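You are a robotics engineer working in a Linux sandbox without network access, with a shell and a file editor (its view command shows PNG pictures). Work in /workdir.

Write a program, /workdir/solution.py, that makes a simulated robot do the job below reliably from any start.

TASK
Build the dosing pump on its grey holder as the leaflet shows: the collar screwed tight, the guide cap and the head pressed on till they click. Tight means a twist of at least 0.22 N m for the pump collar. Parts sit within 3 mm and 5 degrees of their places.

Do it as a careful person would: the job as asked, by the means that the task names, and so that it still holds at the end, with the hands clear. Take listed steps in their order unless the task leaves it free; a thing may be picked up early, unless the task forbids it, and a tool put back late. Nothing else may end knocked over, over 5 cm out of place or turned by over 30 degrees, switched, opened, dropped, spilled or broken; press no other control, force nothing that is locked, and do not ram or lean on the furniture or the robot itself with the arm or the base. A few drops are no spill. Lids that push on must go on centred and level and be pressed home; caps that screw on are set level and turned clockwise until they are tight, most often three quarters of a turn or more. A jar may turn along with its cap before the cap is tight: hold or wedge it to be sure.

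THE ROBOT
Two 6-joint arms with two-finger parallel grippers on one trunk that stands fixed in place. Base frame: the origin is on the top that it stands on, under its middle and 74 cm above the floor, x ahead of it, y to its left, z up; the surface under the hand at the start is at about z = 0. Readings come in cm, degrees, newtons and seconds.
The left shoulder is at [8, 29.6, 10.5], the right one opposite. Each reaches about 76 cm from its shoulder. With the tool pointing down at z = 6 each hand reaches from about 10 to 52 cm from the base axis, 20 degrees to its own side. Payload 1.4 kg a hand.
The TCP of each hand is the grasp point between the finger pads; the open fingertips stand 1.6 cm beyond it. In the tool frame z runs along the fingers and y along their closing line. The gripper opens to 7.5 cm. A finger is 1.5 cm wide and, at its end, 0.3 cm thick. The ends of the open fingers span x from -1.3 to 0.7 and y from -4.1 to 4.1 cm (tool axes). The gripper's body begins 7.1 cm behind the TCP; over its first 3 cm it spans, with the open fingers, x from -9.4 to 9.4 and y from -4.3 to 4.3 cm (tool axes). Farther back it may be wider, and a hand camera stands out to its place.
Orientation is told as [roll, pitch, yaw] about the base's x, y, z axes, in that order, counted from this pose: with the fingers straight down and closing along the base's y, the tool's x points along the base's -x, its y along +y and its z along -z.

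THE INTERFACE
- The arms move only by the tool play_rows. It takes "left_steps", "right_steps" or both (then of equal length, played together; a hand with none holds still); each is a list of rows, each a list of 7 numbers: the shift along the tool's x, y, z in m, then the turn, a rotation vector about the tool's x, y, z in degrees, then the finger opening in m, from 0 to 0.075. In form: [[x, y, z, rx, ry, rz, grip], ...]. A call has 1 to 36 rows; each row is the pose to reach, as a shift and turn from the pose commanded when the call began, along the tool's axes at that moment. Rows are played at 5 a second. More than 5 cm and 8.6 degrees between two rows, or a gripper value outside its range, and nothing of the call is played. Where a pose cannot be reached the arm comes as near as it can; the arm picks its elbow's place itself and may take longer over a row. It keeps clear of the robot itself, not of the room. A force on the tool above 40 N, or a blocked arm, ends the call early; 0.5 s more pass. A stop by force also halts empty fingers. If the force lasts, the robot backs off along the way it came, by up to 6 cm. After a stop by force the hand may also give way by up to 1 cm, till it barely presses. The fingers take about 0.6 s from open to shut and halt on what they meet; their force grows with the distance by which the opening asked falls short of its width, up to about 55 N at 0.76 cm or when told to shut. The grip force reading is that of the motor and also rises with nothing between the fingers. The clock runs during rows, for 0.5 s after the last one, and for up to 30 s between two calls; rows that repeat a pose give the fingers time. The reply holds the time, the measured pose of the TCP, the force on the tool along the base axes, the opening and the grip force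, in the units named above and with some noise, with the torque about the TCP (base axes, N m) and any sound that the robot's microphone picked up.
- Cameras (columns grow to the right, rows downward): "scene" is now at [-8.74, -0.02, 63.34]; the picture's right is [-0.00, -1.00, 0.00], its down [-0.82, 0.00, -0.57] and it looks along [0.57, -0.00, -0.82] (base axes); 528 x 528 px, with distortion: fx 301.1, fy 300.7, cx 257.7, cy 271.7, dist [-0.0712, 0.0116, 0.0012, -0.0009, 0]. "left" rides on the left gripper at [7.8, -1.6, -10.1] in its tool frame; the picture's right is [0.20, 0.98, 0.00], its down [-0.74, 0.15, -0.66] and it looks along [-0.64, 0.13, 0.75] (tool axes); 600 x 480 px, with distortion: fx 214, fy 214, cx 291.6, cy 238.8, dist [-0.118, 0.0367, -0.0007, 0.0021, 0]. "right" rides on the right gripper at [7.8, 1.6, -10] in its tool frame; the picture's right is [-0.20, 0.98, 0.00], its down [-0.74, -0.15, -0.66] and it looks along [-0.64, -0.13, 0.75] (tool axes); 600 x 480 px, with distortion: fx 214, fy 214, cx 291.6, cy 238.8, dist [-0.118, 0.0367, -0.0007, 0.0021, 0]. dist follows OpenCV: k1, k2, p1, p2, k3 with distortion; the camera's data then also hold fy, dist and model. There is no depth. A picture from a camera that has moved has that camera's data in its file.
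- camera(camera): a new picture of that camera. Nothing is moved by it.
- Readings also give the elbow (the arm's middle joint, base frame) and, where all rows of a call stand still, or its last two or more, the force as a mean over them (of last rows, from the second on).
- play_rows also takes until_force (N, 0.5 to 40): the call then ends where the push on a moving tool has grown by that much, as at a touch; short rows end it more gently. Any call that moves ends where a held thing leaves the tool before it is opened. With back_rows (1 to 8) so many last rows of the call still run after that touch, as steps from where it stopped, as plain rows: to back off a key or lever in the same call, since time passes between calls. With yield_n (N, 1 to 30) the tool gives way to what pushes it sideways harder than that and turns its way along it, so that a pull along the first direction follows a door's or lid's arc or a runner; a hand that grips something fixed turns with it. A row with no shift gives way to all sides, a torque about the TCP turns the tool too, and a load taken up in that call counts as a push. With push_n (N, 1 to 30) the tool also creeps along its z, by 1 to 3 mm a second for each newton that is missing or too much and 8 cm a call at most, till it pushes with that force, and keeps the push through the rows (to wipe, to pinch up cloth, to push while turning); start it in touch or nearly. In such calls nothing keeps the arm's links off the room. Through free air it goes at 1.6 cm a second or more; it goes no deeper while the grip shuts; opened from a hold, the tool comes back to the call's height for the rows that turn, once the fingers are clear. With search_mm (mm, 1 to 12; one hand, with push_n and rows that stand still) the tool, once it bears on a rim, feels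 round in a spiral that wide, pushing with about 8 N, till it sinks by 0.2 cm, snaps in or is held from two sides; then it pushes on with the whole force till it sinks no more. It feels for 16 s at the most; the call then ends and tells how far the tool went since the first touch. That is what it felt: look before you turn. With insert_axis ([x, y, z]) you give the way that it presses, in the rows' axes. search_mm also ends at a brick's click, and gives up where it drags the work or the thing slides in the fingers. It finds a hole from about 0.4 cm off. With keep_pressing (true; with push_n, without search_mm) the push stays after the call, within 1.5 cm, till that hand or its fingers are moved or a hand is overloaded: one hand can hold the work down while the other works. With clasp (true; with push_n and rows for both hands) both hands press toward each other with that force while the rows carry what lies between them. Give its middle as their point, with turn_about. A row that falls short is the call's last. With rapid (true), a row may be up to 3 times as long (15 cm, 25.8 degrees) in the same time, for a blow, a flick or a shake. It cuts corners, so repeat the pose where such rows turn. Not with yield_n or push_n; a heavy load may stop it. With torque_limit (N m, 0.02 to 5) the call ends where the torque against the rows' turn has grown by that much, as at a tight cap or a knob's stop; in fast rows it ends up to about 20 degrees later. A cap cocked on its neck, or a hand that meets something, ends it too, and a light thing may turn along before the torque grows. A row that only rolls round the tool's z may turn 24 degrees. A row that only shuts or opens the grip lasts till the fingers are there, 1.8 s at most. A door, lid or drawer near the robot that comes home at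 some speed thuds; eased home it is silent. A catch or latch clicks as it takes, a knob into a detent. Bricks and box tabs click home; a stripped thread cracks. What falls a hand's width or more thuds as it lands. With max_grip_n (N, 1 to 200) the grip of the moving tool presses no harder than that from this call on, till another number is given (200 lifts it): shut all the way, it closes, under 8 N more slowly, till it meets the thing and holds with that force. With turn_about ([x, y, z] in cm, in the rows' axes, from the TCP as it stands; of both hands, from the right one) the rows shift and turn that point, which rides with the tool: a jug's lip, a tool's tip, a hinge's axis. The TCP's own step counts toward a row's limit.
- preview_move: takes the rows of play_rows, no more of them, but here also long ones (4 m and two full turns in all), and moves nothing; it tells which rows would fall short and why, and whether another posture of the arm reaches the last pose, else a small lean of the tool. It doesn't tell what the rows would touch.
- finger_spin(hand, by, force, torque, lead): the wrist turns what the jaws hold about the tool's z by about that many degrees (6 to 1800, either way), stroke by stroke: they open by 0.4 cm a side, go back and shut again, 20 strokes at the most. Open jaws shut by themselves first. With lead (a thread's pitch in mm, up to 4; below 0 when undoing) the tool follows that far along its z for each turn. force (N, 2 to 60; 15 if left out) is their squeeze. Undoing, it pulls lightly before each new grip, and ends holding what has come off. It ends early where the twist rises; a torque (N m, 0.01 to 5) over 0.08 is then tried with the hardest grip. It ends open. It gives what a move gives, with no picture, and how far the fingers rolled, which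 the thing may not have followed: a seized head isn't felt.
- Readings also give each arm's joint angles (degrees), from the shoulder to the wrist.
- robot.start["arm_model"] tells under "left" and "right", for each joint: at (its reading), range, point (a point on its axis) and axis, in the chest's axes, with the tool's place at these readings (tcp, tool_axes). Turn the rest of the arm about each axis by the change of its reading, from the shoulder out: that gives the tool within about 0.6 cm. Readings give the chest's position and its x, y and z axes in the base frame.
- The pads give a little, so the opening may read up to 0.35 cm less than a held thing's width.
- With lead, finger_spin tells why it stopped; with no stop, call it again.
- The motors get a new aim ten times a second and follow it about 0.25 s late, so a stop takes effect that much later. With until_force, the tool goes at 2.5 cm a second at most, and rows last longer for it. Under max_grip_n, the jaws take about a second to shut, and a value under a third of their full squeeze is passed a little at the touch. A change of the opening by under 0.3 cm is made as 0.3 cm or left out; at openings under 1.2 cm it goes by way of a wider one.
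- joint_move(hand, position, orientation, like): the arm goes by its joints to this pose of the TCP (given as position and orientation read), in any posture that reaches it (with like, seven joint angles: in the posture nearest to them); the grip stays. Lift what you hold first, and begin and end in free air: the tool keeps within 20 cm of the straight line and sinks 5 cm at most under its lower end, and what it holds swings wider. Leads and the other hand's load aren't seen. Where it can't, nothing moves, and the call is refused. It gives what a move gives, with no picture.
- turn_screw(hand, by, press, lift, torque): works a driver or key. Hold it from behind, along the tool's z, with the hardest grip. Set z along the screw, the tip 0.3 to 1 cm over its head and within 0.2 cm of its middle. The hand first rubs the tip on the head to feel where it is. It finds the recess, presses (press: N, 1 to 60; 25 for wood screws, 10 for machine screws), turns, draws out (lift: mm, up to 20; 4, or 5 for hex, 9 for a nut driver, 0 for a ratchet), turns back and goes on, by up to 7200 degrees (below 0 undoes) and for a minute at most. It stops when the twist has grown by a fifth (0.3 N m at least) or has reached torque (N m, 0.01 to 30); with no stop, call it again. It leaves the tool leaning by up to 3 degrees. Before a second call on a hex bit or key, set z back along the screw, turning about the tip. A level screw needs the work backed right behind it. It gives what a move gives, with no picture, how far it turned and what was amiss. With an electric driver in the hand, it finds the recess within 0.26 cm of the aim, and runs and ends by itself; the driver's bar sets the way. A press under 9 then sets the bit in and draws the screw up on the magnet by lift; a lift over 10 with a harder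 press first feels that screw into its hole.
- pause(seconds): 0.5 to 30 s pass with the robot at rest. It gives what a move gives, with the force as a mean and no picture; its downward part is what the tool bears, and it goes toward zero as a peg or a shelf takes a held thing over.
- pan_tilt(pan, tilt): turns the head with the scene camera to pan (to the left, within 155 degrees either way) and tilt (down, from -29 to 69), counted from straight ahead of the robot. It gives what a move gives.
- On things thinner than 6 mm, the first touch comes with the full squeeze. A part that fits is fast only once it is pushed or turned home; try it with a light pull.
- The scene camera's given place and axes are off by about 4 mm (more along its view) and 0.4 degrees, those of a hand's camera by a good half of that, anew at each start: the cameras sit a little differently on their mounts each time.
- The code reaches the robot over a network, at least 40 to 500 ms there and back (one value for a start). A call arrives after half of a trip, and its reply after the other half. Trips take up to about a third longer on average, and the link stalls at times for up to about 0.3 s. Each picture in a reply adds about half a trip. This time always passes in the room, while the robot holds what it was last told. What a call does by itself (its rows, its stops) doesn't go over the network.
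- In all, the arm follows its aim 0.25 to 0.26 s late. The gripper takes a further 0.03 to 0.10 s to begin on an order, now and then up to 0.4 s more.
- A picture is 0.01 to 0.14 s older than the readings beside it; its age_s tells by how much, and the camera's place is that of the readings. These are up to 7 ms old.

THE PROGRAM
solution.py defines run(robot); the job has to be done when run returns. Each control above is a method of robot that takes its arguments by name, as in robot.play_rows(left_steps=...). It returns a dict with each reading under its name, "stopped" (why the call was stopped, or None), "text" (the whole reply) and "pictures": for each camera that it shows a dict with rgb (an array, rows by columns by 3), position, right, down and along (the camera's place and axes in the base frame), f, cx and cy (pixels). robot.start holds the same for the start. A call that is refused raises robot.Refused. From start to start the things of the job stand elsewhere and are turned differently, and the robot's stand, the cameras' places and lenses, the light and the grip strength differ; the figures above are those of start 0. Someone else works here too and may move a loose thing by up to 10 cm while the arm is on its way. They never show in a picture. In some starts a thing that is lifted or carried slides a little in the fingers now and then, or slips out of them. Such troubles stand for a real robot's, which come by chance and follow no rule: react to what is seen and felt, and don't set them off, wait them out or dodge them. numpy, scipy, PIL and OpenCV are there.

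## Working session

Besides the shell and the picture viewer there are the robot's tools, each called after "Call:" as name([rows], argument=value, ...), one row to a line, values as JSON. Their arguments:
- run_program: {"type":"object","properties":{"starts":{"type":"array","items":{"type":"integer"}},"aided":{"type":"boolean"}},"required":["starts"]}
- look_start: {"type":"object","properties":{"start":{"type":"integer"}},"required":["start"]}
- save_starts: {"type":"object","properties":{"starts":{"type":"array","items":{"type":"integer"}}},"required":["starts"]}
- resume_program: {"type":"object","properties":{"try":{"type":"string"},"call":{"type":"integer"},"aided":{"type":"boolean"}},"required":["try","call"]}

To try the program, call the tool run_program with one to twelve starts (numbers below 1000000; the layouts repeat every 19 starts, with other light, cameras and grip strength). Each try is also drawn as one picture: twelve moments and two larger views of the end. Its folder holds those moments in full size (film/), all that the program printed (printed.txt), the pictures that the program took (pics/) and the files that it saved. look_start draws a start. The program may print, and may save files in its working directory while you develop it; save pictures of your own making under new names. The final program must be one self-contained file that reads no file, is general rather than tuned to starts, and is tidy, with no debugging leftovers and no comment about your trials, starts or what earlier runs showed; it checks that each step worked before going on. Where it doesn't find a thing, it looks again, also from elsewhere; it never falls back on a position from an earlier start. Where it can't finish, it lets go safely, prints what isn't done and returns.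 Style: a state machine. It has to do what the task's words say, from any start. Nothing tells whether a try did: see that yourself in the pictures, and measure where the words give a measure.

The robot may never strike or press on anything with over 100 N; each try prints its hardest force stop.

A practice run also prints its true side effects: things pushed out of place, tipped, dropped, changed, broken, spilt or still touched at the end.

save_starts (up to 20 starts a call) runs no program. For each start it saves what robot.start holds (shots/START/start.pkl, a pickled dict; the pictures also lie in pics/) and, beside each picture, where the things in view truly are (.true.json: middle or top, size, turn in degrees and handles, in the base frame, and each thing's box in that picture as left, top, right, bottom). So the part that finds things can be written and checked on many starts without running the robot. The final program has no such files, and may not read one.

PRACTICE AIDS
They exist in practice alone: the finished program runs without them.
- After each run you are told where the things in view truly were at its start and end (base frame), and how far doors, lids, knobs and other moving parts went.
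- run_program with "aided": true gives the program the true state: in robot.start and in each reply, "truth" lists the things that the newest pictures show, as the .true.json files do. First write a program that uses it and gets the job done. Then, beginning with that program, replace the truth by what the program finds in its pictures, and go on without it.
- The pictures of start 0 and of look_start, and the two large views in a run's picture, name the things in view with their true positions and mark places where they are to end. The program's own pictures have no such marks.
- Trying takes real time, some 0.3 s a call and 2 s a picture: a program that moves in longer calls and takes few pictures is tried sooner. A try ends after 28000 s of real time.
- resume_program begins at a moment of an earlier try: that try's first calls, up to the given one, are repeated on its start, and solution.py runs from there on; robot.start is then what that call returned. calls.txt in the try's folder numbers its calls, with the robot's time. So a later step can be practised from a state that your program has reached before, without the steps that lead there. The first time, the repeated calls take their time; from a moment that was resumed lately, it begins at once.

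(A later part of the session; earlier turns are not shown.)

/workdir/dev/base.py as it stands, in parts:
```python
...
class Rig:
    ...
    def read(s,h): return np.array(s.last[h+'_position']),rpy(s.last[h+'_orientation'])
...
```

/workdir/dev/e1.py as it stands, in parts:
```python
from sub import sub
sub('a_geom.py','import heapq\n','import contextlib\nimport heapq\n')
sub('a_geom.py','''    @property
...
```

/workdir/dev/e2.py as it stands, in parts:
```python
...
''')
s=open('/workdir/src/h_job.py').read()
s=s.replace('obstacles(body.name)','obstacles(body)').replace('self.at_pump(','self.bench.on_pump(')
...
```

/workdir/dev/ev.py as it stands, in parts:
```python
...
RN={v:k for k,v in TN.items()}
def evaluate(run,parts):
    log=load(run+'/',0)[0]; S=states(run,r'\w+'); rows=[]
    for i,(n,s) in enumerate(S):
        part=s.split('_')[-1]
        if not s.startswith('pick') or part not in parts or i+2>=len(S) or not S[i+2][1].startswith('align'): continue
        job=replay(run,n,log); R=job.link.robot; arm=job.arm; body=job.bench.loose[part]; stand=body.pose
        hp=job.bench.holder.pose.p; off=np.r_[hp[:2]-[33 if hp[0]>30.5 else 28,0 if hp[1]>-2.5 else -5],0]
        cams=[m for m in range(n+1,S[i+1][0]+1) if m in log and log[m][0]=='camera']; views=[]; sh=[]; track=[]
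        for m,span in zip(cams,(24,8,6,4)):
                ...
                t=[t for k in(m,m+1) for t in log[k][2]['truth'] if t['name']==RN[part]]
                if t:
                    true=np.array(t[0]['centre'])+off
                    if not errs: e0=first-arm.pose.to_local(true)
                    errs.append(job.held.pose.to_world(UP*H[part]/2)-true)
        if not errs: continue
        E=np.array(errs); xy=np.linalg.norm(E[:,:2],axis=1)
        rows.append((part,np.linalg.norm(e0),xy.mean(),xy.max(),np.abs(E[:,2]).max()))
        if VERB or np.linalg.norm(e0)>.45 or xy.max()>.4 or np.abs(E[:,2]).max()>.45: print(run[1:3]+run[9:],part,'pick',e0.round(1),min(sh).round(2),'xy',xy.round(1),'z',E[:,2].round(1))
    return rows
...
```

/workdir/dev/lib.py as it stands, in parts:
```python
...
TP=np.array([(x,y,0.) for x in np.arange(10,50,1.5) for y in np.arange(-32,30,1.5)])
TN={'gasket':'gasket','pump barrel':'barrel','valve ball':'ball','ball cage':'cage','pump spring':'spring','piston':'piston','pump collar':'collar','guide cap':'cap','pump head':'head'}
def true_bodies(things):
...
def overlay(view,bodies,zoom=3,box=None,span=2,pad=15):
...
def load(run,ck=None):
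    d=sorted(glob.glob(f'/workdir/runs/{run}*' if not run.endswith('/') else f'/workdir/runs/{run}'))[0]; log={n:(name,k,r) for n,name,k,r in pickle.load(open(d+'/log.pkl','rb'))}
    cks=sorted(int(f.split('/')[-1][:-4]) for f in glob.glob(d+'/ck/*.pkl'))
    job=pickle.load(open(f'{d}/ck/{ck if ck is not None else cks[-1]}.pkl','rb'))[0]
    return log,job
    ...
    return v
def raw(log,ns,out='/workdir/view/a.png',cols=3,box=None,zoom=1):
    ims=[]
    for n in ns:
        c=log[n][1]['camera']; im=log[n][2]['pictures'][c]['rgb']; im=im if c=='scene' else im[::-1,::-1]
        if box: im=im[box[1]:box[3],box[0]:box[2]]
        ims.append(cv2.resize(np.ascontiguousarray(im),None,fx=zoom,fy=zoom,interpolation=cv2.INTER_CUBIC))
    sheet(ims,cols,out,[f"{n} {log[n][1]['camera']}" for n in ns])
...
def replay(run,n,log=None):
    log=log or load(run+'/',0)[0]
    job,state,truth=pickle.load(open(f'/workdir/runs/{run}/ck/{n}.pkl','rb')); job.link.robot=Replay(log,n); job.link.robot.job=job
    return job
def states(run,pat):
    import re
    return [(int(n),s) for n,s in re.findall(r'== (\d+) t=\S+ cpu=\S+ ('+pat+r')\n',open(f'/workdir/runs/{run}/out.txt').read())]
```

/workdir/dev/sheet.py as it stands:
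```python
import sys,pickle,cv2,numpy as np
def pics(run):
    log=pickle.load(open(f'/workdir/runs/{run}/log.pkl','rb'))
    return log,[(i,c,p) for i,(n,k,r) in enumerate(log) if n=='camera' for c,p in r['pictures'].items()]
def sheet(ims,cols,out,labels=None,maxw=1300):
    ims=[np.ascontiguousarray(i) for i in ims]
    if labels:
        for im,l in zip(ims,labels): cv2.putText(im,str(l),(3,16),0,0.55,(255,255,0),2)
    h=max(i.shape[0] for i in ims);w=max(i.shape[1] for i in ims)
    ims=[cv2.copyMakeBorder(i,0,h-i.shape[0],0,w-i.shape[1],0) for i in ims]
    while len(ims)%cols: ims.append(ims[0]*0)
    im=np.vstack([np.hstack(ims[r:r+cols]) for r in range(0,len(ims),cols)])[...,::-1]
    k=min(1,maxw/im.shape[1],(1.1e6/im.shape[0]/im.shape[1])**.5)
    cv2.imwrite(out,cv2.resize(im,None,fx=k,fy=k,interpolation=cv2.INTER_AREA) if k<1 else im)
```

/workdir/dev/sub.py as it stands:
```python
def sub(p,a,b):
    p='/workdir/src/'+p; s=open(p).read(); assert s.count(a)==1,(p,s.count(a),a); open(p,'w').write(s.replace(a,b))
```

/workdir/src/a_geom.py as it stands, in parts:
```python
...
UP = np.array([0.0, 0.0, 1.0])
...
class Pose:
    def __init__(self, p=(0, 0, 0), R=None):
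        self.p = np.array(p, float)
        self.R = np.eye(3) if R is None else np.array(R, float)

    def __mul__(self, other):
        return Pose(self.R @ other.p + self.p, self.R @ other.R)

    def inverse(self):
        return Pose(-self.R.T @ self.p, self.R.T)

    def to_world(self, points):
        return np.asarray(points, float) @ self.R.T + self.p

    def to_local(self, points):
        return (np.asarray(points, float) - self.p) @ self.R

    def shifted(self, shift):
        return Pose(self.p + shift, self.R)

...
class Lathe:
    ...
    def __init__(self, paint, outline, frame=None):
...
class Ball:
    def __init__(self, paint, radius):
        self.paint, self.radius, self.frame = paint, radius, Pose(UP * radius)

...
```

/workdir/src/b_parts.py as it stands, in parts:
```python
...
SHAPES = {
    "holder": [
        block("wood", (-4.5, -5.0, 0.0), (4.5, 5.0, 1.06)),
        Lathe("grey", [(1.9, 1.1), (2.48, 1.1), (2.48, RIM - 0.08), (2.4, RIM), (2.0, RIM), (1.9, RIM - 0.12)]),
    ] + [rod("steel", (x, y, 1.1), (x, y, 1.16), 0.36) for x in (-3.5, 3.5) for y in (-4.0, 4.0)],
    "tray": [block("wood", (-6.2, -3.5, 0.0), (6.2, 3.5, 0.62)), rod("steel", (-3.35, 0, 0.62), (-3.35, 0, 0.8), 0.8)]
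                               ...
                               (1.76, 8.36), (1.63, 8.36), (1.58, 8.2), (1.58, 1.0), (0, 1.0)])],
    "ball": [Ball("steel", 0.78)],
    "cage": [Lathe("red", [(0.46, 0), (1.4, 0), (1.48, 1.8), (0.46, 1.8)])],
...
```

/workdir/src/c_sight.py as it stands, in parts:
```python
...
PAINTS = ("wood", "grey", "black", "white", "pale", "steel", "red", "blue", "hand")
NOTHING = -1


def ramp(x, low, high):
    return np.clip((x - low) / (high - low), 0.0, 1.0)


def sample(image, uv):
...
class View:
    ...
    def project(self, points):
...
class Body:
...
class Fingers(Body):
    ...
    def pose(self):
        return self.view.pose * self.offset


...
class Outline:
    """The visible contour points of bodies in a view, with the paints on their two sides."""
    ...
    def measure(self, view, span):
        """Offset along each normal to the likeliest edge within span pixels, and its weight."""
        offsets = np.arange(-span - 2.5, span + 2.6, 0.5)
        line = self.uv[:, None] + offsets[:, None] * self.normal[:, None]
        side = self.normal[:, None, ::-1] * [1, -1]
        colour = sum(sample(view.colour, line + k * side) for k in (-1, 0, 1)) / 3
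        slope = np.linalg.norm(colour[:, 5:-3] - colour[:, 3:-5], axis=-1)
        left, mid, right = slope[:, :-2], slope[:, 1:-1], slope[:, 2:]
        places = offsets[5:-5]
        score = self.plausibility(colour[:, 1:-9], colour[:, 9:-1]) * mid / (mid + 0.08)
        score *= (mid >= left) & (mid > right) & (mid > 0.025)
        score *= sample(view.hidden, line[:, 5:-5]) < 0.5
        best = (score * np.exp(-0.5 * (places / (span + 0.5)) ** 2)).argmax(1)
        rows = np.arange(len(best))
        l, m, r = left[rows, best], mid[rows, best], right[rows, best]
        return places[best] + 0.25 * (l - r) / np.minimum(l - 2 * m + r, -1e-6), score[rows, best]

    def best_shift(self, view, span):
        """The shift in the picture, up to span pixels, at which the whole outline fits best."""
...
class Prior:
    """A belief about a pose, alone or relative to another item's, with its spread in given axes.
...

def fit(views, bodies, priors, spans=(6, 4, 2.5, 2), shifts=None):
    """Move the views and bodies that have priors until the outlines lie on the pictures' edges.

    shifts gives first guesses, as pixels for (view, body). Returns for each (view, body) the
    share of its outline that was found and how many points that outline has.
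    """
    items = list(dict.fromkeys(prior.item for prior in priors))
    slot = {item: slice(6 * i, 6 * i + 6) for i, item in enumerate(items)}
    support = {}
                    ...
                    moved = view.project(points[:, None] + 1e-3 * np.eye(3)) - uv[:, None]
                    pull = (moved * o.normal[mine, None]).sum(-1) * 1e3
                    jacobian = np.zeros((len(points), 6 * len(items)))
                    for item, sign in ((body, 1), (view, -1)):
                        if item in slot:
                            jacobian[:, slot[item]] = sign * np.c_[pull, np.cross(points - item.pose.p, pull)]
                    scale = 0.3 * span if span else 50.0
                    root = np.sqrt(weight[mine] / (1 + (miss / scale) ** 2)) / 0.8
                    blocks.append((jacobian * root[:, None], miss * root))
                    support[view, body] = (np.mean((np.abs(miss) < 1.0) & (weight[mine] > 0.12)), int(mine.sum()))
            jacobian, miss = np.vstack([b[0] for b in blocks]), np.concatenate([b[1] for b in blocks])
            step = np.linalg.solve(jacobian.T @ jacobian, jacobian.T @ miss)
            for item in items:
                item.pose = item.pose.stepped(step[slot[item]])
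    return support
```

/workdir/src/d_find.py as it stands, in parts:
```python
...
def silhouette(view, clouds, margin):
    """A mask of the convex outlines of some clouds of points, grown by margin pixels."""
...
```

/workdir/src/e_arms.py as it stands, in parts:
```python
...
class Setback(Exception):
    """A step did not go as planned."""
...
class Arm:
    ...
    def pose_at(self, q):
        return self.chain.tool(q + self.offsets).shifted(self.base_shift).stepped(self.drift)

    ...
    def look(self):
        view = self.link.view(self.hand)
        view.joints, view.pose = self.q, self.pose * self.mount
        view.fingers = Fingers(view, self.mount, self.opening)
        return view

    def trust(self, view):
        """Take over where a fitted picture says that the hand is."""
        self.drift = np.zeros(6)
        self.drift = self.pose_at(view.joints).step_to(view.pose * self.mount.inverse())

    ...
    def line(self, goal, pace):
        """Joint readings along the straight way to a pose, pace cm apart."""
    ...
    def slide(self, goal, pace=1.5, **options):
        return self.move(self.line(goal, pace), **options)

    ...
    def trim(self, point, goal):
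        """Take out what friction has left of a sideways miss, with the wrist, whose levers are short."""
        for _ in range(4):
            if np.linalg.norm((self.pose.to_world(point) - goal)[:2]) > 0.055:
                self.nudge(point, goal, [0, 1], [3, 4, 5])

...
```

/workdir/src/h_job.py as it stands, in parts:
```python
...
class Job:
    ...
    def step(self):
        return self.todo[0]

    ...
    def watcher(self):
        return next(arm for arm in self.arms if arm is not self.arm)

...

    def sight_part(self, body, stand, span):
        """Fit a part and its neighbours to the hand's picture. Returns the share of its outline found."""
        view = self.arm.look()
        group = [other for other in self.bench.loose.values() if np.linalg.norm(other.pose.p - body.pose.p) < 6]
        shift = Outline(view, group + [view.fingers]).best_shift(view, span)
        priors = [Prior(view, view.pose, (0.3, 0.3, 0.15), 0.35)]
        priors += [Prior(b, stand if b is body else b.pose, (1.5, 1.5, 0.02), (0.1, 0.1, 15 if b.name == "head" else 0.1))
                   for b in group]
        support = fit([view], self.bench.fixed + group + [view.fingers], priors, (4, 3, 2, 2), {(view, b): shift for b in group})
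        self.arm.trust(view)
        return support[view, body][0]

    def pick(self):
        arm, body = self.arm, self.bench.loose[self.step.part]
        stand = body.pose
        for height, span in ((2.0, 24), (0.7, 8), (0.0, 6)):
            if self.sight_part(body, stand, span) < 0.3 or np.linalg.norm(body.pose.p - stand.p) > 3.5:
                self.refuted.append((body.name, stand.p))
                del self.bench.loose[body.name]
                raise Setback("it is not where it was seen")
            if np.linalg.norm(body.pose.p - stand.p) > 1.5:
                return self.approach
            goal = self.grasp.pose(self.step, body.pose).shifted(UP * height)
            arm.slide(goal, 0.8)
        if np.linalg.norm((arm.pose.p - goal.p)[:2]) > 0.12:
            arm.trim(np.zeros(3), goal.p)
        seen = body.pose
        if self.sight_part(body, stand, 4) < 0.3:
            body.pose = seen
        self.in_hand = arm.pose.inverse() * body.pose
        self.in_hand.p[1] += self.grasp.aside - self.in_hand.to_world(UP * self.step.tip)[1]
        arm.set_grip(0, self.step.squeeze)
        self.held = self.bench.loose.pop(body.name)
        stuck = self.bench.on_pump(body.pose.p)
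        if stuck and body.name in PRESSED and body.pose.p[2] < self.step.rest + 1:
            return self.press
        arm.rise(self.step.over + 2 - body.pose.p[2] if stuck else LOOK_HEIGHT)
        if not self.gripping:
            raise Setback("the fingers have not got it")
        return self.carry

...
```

```bash
cd /workdir/dev; sed -i "s/'z',E\[:,2\].round(1))/'z',E[:,2].round(1),flush=True)/" ev.py; cat > e3.py <<'E'
from sub import sub
sub('c_sight.py','''                    blocks.append((jacobian * root[:, None], miss * root))
''','''                    blocks.append(without_swell(np.c_[jacobian, miss], root, SWELL.get(body.name, 0.3)))
''')
sub('c_sight.py','''def fit(views''','''def without_swell(rows, root, pixels):
    """Weighted equations of an outline that, as a whole, may look some pixels too wide or too narrow."""
    total = root @ root + 1e-9
    rows = (rows - (1 - 1 / np.sqrt(1 + pixels ** 2 * total)) * (root ** 2 @ rows) / total) * root[:, None]
    return rows[:, :-1], rows[:, -1]


def fit(views''')
sub('c_sight.py','NOTHING = -1\n','NOTHING = -1\nSWELL = {"ball": 1.5, "spring": 2.0}\n')
s=open('/workdir/src/h_job.py').read()
i=s.index('    def sight_part'); j=s.index('        self.in_hand = arm.pose.inverse() * body.pose')
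s=s[:i]+'''    def sight_part(self, body, stand, views, span):
        """Fit a part and its neighbours to one more picture on the way down. Returns the share of its outline found."""
        arm, view = self.arm, self.arm.look()
        view.hidden[silhouette(view, view.fingers.clouds, 2)] = 1
        view.guess = view.pose
        views.append(view)
        group = [other for other in self.bench.loose.values() if np.linalg.norm(other.pose.p - body.pose.p) < 6]
        shift = Outline(view, group).best_shift(view, span)
        priors = [Prior(views[0], views[0].guess, (0.3, 0.3, 0.2), 0.4)]
        priors += [Prior(b, (arm.pose_at(a.joints) * arm.mount).inverse() * arm.pose_at(b.joints) * arm.mount, 0.05, 0.15, parent=a)
                   for a, b in zip(views, views[1:])]
        priors += [Prior(b, stand if b is body else b.pose, (1.5, 1.5, 0.02), (0.1, 0.1, 15 if b.name == "head" else 0.1))
                   for b in group]
        support = fit(views, self.bench.fixed + group, priors, (4, 3, 2, 2), {(view, b): shift for b in group if len(views) == 1})
        arm.trust(view)
        return support[view, body][0]

    def pick(self):
        arm, body = self.arm, self.bench.loose[self.step.part]
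        stand, views = body.pose, []
        for height in (2.0, 0.7, 0.0):
            share, moved = self.sight_part(body, stand, views, 24), np.linalg.norm(body.pose.p - stand.p)
            if share < (0.5 if moved > 2.0 else 0.3):
                self.refuted.append((body.name, stand.p))
                del self.bench.loose[body.name]
                raise Setback("it is not where it was seen")
            if moved > 2.0:
                return self.approach
            goal = self.grasp.pose(self.step, body.pose).shifted(UP * height)
            arm.slide(goal, 0.8)
        if np.linalg.norm((arm.pose.p - goal.p)[:2]) > 0.12:
            arm.trim(np.zeros(3), goal.p)
        self.sight_part(body, stand, views, 4)
'''+s[j:]
open('/workdir/src/h_job.py','w').write(s)
E
python e3.py; export OMP_NUM_THREADS=1; time python ev.py ball cage spring piston | sed 's/  */ /g'
```

```text
2524 ball pick [ 0.5 0. -0.2] 0.43 xy [0.4 0.4 0.4 0.4 0.4 0.3 0.4] z [0.3 0.2 0.3 0.3 0.3 0.3 0.3]
2520 spring pick [-0.2 0.1 0.1] 0.55 xy [0.4 0.1 0.1 0. 0. 0.1 0.1 0.3 0.1] z [-0.2 0. 0. 0. 0. -0.1 -0.1 -0.1 -0.3]
2525 ball pick [ 0.6 -0. -0.2] 0.46 xy [0.4 0.9 1. 1. 1. 1. 1. ] z [ 0.2 -0.8 -0.9 -0.9 -0.9 -0.9 -0.9]
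2525 cage pick [ 0.1 -0.2 0.5] 0.88 xy [0.1 0.1 0.2 0.1 0.1 0.2 0.1] z [-0.1 -0.1 -0.1 -0. -0. -0.1 -0.2]
2525 piston pick [0.1 0.2 0.2] 0.76 xy [0.2 0.2 0.2 0.2 0.2 0.4] z [-0. -0.1 -0.1 -0.1 -0. -0.2]
2621 ball pick [0.7 0. 0.2] 0.43 xy [0.2 0.2 0.2 0.1 0.1 0.2 0.2] z [-0.1 -0.1 -0.2 -0.1 -0.1 -0.2 -0.1]
2628 ball pick [ 0.9 0.1 -0.1] 0.39 xy [0.9 0.5 0.5 0.5 0.5] z [-0.3 -0.1 -0. -0.1 -0.1]
2628 spring pick [ 0.7 0.2 -0.5] 0.58 xy [0.2 0.2 0.2 0.2 0.2 0.2] z [-0.1 -0.1 0.1 0. -0.2 -0.4]
2621 piston pick [0. 0.1 0.3] 0.92 xy [0.1 0. 0.1 0.1 0.1 0.4] z [ 0. 0. -0. 0. -0.1 0.4]
2621 piston pick [ 0.4 0.1 -0.4] 0.34 xy [0.3 0.3 0.3 0.3 0.2 0.1] z [0.1 0. 0.1 0.1 0.1 0.1]
ball n6 pick 0.57/0.92 xy 0.37/1.01 z 0.33/0.93
cage n6 pick 0.32/0.50 xy 0.10/0.20 z 0.11/0.16
spring n6 pick 0.38/0.89 xy 0.12/0.42 z 0.24/0.42
piston n7 pick 0.29/0.62 xy 0.16/0.45 z 0.14/0.37
real	1m41.852s
user	3m7.111s
sys	0m2.099s
```

```bash
cd /workdir/dev; cat > t25.py <<'E'
from lib import *
import lib
ims=[]
for run in sys.argv[1:]:
    log=load(run+'/',0)[0]; S=states(run,r'\w+')
    i=[i for i,(n,s) in enumerate(S) if s=='pick_ball'][0]
    job=replay(run,S[i][0],log); body=job.bench.loose['ball']; stand=body.pose; views=[]
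    for k in range(4): job.sight_part(body,stand,views,24)
    for v in (views[0],views[-1]):
        c=v.project(body.pose.p+.8*UP).astype(int); ims.append(overlay(v,[body],300,box=np.r_[c-32,c+32]))
    job=replay(run,S[i+2][0],log); n=S[i+2][0]
    vs=[job.arm.look(),job.watcher.look()]; F=[v.fingers for v in vs]
    fit(vs,job.bench.fixed+F,[Prior(v,v.pose,.3,.5) for v in vs],(5,3,2))
    hp=job.bench.holder.pose.p; off=np.r_[hp[:2]-[33 if hp[0]>30.5 else 28,0 if hp[1]>-2.5 else -5],0]
    t=np.array([t for t in log[n+1][2]['truth'] if t['name']=='valve ball'][0]['centre'])+off
    b=Body('ball',Pose(t-.78*UP)); print((vs[0].pose*job.arm.mount.inverse()).to_local(t),job.in_hand.to_world(.78*UP))
    for v,k in zip(vs,(32,20)):
        c=v.project(t).astype(int); ims.append(overlay(v,[b]+F,300,box=np.r_[c-k,c+k]))
sheet(ims,4,'/workdir/view/a.png')
E
python t25.py 025_start25 026_start28 026_start21
```

```text
[-0.92  0.03  1.51] [-0.17 -0.    1.26]
[-0.16 -0.14  1.23] [ 0.14 -0.    1.29]
[-0.95 -0.01  1.12] [ 0.01 -0.    1.2 ]
```

View /workdir/view/a.png

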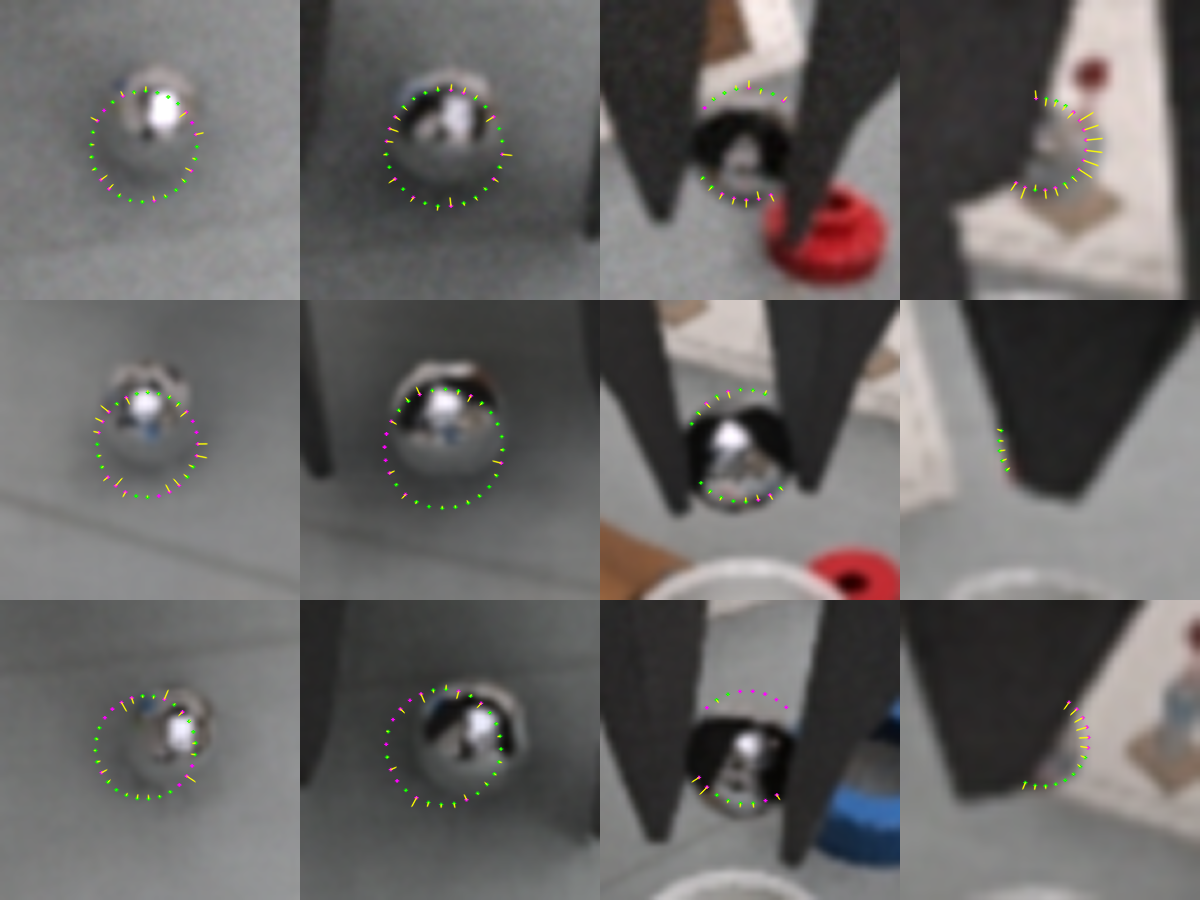

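```bash
cd /workdir/dev; cat > e4.py <<'E'
from sub import sub
sub('a_geom.py','''    def __init__(self, paint, radius):
        self.paint, self.radius, self.frame = paint, radius, Pose(UP * radius)''','''    def __init__(self, paint, radius, height):
        self.paint, self.radius, self.frame = paint, radius, Pose(UP * height)''')
sub('b_parts.py','''"ball": [Ball("steel", 0.78)],''','''"ball": [Ball("steel", 0.6, 1.08)],  # its top: the rest mirrors the table and cannot be told from it''')
sub('c_sight.py','''        score *= sample(view.hidden, line[:, 5:-5]) < 0.5
''','''        clear = sample(view.hidden, line[:, 5:-5]) < 0.5
        sharp = ramp(mid, 0.05, 0.13) * clear * (score > 0)
        outermost = np.cumprod(1 - 0.8 * np.c_[sharp[:, 1:], 0 * sharp[:, 0]][:, ::-1], axis=1)[:, ::-1]
        score *= np.where(self.inner[:, None] == PAINTS.index("steel"), sharp * outermost, clear)
''')
s=open('/workdir/dev/ev.py').read()
s=s.replace("def evaluate(run,parts):","def evaluate(run,parts):")
s=s.replace("stand=body.pose\n","stand=body.pose\n        for b in job.bench.loose.values(): b.solids=SHAPES[b.name]\n")
open('/workdir/dev/ev.py','w').write(s)
s=open('/workdir/dev/t25.py').read()
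s=s.replace("stand=body.pose;","stand=body.pose; body.solids=SHAPES['ball'];").replace("ims.append(overlay(v,[b]+F,300,box=np.r_[c-k,c+k]))","pass").replace("job.in_hand.to_world(.78*UP))","inh)").replace("    job=replay(run,S[i+2][0],log)","    inh=views[-1].pose.__mul__(job.arm.mount.inverse()).to_local(body.pose.p+.78*UP)\n    job=replay(run,S[i+2][0],log)").replace("for v in (views[0],views[-1]):","for v in (views[0],views[-1]):").replace("sheet(ims,4","sheet(ims,6").replace("for k in range(4): job.sight_part(body,stand,views,24)","print([round(job.sight_part(body,stand,views,24),2) for k in range(4)],end=' ')")
open('/workdir/dev/t25.py','w').write(s)
E
python e4.py; python t25.py 025_start25 026_start28 026_start21 026_start20 025_start24 025_start20
```

```text
[np.float64(0.61), np.float64(0.79), np.float64(0.64), np.float64(0.68)] [-0.92  0.03  1.51] [-0.77  0.16  1.53]
[np.float64(0.61), np.float64(0.5), np.float64(0.64), np.float64(0.71)] [-0.16 -0.14  1.23] [0.27 0.27 1.28]
[np.float64(0.5), np.float64(0.68), np.float64(0.75), np.float64(0.54)] [-0.95 -0.01  1.12] [-0.51 -0.14  1.31]
[np.float64(0.75), np.float64(0.61), np.float64(0.64), np.float64(0.71)] [-0.45 -0.03  1.63] [-0.54 -0.2   1.67]
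[np.float64(0.57), np.float64(0.68), np.float64(0.64), np.float64(0.61)] [-0.02 -0.    0.97] [0.1  0.01 0.96]
[np.float64(0.71), np.float64(0.64), np.float64(0.75), np.float64(0.57)] [-0.61 -0.04  1.44] [-0.61 -0.    1.43]
```

View /workdir/view/a.png

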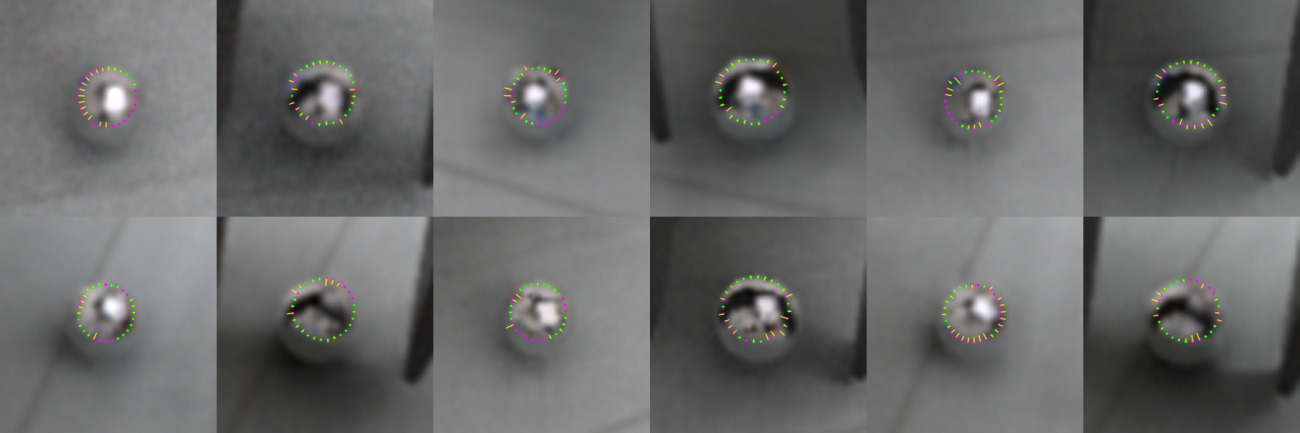

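```bash
cd /workdir && ls && wc -l src/*.py
```

```text
dev
pics
runs
shots
solution.py
src
start0
view
  222 src/a_geom.py
   51 src/b_parts.py
  317 src/c_sight.py
  253 src/d_find.py
  269 src/e_arms.py
  187 src/f_bench.py
   97 src/g_plan.py
  592 src/h_job.py
 1988 total
```

```bash
cd /workdir && cat src/a_geom.py src/b_parts.py
```

```text
"""Build the dosing pump on its holder with two soft arms, guided by the cameras.

Lengths are in cm and angles in degrees unless a name says otherwise.
"""
import contextlib
import heapq
import itertools
from typing import NamedTuple

import cv2
import numpy as np
from scipy import ndimage
from scipy.optimize import least_squares
from scipy.spatial import ConvexHull, cKDTree
from scipy.spatial.transform import Rotation

# ---------------------------------------------------------------- geometry

UP = np.array([0.0, 0.0, 1.0])
TOOL_DOWN = np.diag([-1.0, 1.0, -1.0])


def turn(vector):
    """Rotation matrix of a rotation vector in radians."""
    return cv2.Rodrigues(np.asarray(vector, float))[0]


def turn_vector(matrix):
    return Rotation.from_matrix(matrix).as_rotvec()


def about_z(degrees):
    return turn(UP * np.radians(degrees))


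def unit(v):
    return v / np.maximum(np.linalg.norm(v, axis=-1, keepdims=True), 1e-12)


def wrap(degrees):
    return (degrees + 180.0) % 360.0 - 180.0


def bearing(v):
    return np.degrees(np.arctan2(v[1], v[0]))


def squared_up(matrix):
    u, _, vt = np.linalg.svd(matrix)
    return u @ vt


def tool_axes(roll, pitch, yaw):
    return Rotation.from_euler("xyz", [roll, pitch, yaw], degrees=True).as_matrix() @ TOOL_DOWN


def leaning(heading, lean):
    """Tool axes with a level closing line and the fingers raised by lean towards heading."""
    return tool_axes(0.0, -lean, heading)


class Pose:
    def __init__(self, p=(0, 0, 0), R=None):
        self.p = np.array(p, float)
        self.R = np.eye(3) if R is None else np.array(R, float)

    def __mul__(self, other):
        return Pose(self.R @ other.p + self.p, self.R @ other.R)

    def inverse(self):
        return Pose(-self.R.T @ self.p, self.R.T)

    def to_world(self, points):
        return np.asarray(points, float) @ self.R.T + self.p

    def to_local(self, points):
        return (np.asarray(points, float) - self.p) @ self.R

    def shifted(self, shift):
        return Pose(self.p + shift, self.R)

    def stepped(self, step):
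        """Shifted by step[:3] and turned about its own origin by step[3:] (world axes, radians)."""
        return Pose(self.p + step[:3], turn(step[3:]) @ self.R)

    def step_to(self, other):
        return np.r_[other.p - self.p, turn_vector(other.R @ self.R.T)]

    @property
    def tilt(self):
        return np.degrees(np.arccos(np.clip(self.R[2, 2], -1, 1)))

    @property
    def yaw(self):
        return bearing(self.R[:, 0])

    @property
    def tipping(self):
        """The shortest turn that takes the vertical onto its z axis."""
        return turn(unit(np.cross(UP, self.R[:, 2])) * np.radians(self.tilt))


# ---------------------------------------------------------------- solids

class Lathe:
    """A solid of revolution, given by its outline as (radius, height) pairs."""

    def __init__(self, paint, outline, frame=None):
        self.paint, self.frame = paint, frame or Pose()
        self.a = np.array(outline, float)
        self.b = np.roll(self.a, -1, axis=0)
        rise = self.b[:, 1] - self.a[:, 1]
        self.flat = np.abs(rise) < 1e-9
        self.slope = (self.b[:, 0] - self.a[:, 0]) / np.where(self.flat, 1.0, rise)
        self.base = self.a[:, 0] - self.slope * self.a[:, 1]
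        self.real = self.a[:, 0] + self.b[:, 0] > 0

    def cast(self, eye, rays):
        """Distance along each ray to the solid, and the face that it meets."""
        dz = rays[:, 2:3]
        flat_sq = (rays[:, :2] ** 2).sum(1, keepdims=True)
        flat_dot = (rays[:, :2] @ eye[:2])[:, None]
        eye_sq = eye[:2] @ eye[:2]
        lo, hi = np.minimum(self.a, self.b), np.maximum(self.a, self.b)
        with np.errstate(all="ignore"):
            t = (self.a[:, 1] - eye[2]) / dz
            r = np.sqrt(eye_sq + 2 * t * flat_dot + t * t * flat_sq)
            best = np.where(self.flat & (r >= lo[:, 0]) & (r <= hi[:, 0]) & (t > 0), t, np.inf)
            r_eye = self.base + self.slope * eye[2]
            qa = flat_sq - (self.slope * dz) ** 2
            qb = flat_dot - r_eye * self.slope * dz
            root = np.sqrt(qb * qb - qa * (eye_sq - r_eye ** 2))
            for t in ((-qb - root) / qa, (-qb + root) / qa):
                z = eye[2] + t * dz
                met = self.real & ~self.flat & (z >= lo[:, 1]) & (z <= hi[:, 1]) & (t > 0)
                best = np.where(met, np.minimum(t, best), best)
        return best.min(1), best.argmin(1)

    def edges(self, eye, spacing):
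        """Points and tangents of its circles and of its contour as seen from eye."""
        points, tangents = [], []
        for r, z in self.a[self.a[:, 0] > 0]:
            angle = np.linspace(0, 2 * np.pi, max(12, int(2 * np.pi * r / spacing)), endpoint=False)
            c, s = np.cos(angle), np.sin(angle)
            points.append(np.c_[r * c, r * s, 0 * c + z])
            tangents.append(np.c_[-s, c, 0 * c])
        for i in np.flatnonzero(self.real & ~self.flat):
            cosine = (self.base[i] + self.slope[i] * eye[2]) / max(np.hypot(*eye[:2]), 1e-6)
            count = int(np.linalg.norm(self.b[i] - self.a[i]) / spacing + 0.5)
            if abs(cosine) >= 1 or count == 0:
                continue
            r, z = (self.a[i] + np.outer((np.arange(count) + 0.5) / count, self.b[i] - self.a[i])).T
            for angle in np.arctan2(eye[1], eye[0]) + np.arccos(cosine) * np.array([-1, 1]):
                c, s = np.cos(angle), np.sin(angle)
                points.append(np.c_[r * c, r * s, z])
                tangents.append(np.tile(unit(np.array([self.slope[i] * c, self.slope[i] * s, 1])), (count, 1)))
        return np.vstack(points), np.vstack(tangents)


class Hull:
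    """The convex solid around some corners."""

    def __init__(self, paint, corners):
        self.paint, self.frame = paint, Pose()
        self.corners = np.array(corners, float)
        hull = ConvexHull(self.corners)
        self.planes = np.unique(np.round(hull.equations, 9), axis=0)
        self.sides = [(np.intersect1d(hull.simplices[i], hull.simplices[j]), hull.equations[[i, j]])
                      for i, around in enumerate(hull.neighbors) for j in around if i < j]

    def cast(self, eye, rays):
        facing = rays @ self.planes[:, :3].T
        with np.errstate(all="ignore"):
            t = -(self.planes[:, :3] @ eye + self.planes[:, 3]) / facing
        enter, leave = np.where(facing < 0, t, -np.inf), np.where(facing > 0, t, np.inf).min(1)
        first = enter.max(1)
        return np.where((first < leave) & (first > 0), first, np.inf), enter.argmax(1)

    def edges(self, eye, spacing):
        points, tangents = [np.zeros((0, 3))], [np.zeros((0, 3))]
        for ends, planes in self.sides:
            if np.prod(planes @ np.r_[eye, 1.0]) < 0:
                a, b = self.corners[ends]
                count = int(np.linalg.norm(b - a) / spacing + 0.7)
                points.append(a + np.outer((np.arange(count) + 0.5) / max(count, 1), b - a))
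                tangents.append(np.tile(unit(b - a), (count, 1)))
        return np.vstack(points), np.vstack(tangents)


class Ball:
    def __init__(self, paint, radius, height):
        self.paint, self.radius, self.frame = paint, radius, Pose(UP * height)

    def cast(self, eye, rays):
        along = -rays @ eye
        gap = self.radius ** 2 - (eye @ eye - along ** 2)
        t = along - np.sqrt(np.maximum(gap, 0))
        return np.where((gap > 0) & (t > 0), t, np.inf), np.zeros(len(rays), int)

    def edges(self, eye, spacing):
        e = unit(eye)
        u = unit(np.cross(e, [0.3, 0.5, 0.8]))
        v = np.cross(e, u)
        share = self.radius / np.linalg.norm(eye)
        angle = np.linspace(0, 2 * np.pi, 28, endpoint=False)[:, None]
        ring = u * np.cos(angle) + v * np.sin(angle)
        return self.radius * (e * share + ring * np.sqrt(1 - share ** 2)), np.cross(e, ring)


def rod(paint, start, end, radius):
    start, end = np.array(start, float), np.array(end, float)
    length = np.linalg.norm(end - start)
    axes = Rotation.align_vectors([end - start], [UP])[0].as_matrix()
    return Lathe(paint, [(0, 0), (radius, 0), (radius, length), (0, length)], Pose(start, axes))


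def ring(paint, inner, outer, low, high):
    return Lathe(paint, [(inner, low), (outer, low), (outer, high), (inner, high)])


def block(paint, low, high):
    return Hull(paint, list(itertools.product(*zip(low, high))))


# ---------------------------------------------------------------- the parts

RIM = 7.9
STEM = 7.58

SHAPES = {
    "holder": [
        block("wood", (-4.5, -5.0, 0.0), (4.5, 5.0, 1.06)),
        Lathe("grey", [(1.9, 1.1), (2.48, 1.1), (2.48, RIM - 0.08), (2.4, RIM), (2.0, RIM), (1.9, RIM - 0.12)]),
    ] + [rod("steel", (x, y, 1.1), (x, y, 1.16), 0.36) for x in (-3.5, 3.5) for y in (-4.0, 4.0)],
    "tray": [block("wood", (-6.2, -3.5, 0.0), (6.2, 3.5, 0.62)), rod("steel", (-3.35, 0, 0.62), (-3.35, 0, 0.8), 0.8)]
    + [rod("steel", (x, y, 0.62), (x, y, 0.68), 0.33) for x, y in ((-5.35, 2.65), (5.35, -2.65))],
    "bar": [block("wood", (1.55, -3.0, 0.62), (3.55, 3.0, 1.66))],
    "gasket": [Lathe("black", [(1.86, 0), (2.45, 0), (2.45, 0.38), (1.94, 0.38), (1.86, 0.3)])],
    "barrel": [Lathe("white", [(0, 0), (1.65, 0), (1.8, 0.2), (1.8, 6.52), (2.45, 6.52), (2.45, 6.85), (1.76, 6.85),
                               (1.76, 8.36), (1.63, 8.36), (1.58, 8.2), (1.58, 1.0), (0, 1.0)])],
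    "ball": [Ball("steel", 0.6, 1.08)],  # its top: the rest mirrors the table and cannot be told from it
    "cage": [Lathe("red", [(0.46, 0), (1.4, 0), (1.48, 1.8), (0.46, 1.8)])],
    "spring": [Lathe("steel", [(0, 0), (1.25, 0), (1.25, 2.95), (0, 2.95)])],
    "piston": [
        Lathe("black", [(0, 0.22), (1.5, 0.22), (1.5, 1.0), (0, 1.0)]),
        rod("white", (0, 0, 1.0), (0, 0, 1.28), 1.45),
        rod("pale", (0, 0, 1.28), (0, 0, STEM), 0.65),
        rod("hand", (0, 0, STEM), (0, 0, STEM + 0.005), 0.43),
    ],
    "collar": [Lathe("blue", [(2.6, 0), (2.84, 0), (2.84, 1.95), (2.72, 2.1), (1.87, 2.1), (1.87, 2.0), (2.6, 2.0)])],
    "cap": [Lathe("red", [(1.8, 0), (2.1, 0), (2.1, 1.06), (2.0, 1.17), (1.09, 1.17), (1.09, 1.98), (0.74, 1.98),
                          (0.74, 1.0), (1.8, 1.0)])],
    "head": [
        Lathe("blue", [(0, 0), (1.34, 0), (1.34, 1.78), (1.98, 1.78), (1.98, 2.57), (1.72, 2.9), (0, 2.9)]),
        rod("blue", (1.8, 0, 2.2), (6.1, 0, 2.2), 0.42),
        rod("blue", (6.05, 0, 2.25), (6.6, 0, 1.25), 0.38),
    ],
}

# Cuts across a finger, in the tool frame: z, x of its far edge, x of its near edge, thickness.
FINGER = [(1.68, -0.25, 0.45, 0.16), (1.28, -0.6, 0.67, 0.26), (-1.12, -2.37, 0.68, 0.68), (-4.52, -5.1, 0.69, 2.1),
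          (-6.22, -5.1, 0.68, 2.3)]


GRIPPER = block("hand", (-9.4, -4.3, -10.0), (0.7, 4.3, -6.0))


def finger_solids(opening):
    solids = []
    for side, cuts in itertools.product((-1, 1), (FINGER[:3], FINGER[2:])):
        solids.append(Hull("hand", [(x, side * (opening / 2 + y), z) for z, far, near, thickness in cuts
                                    for x in (far, near) for y in (0, thickness)]))
    return solids
```

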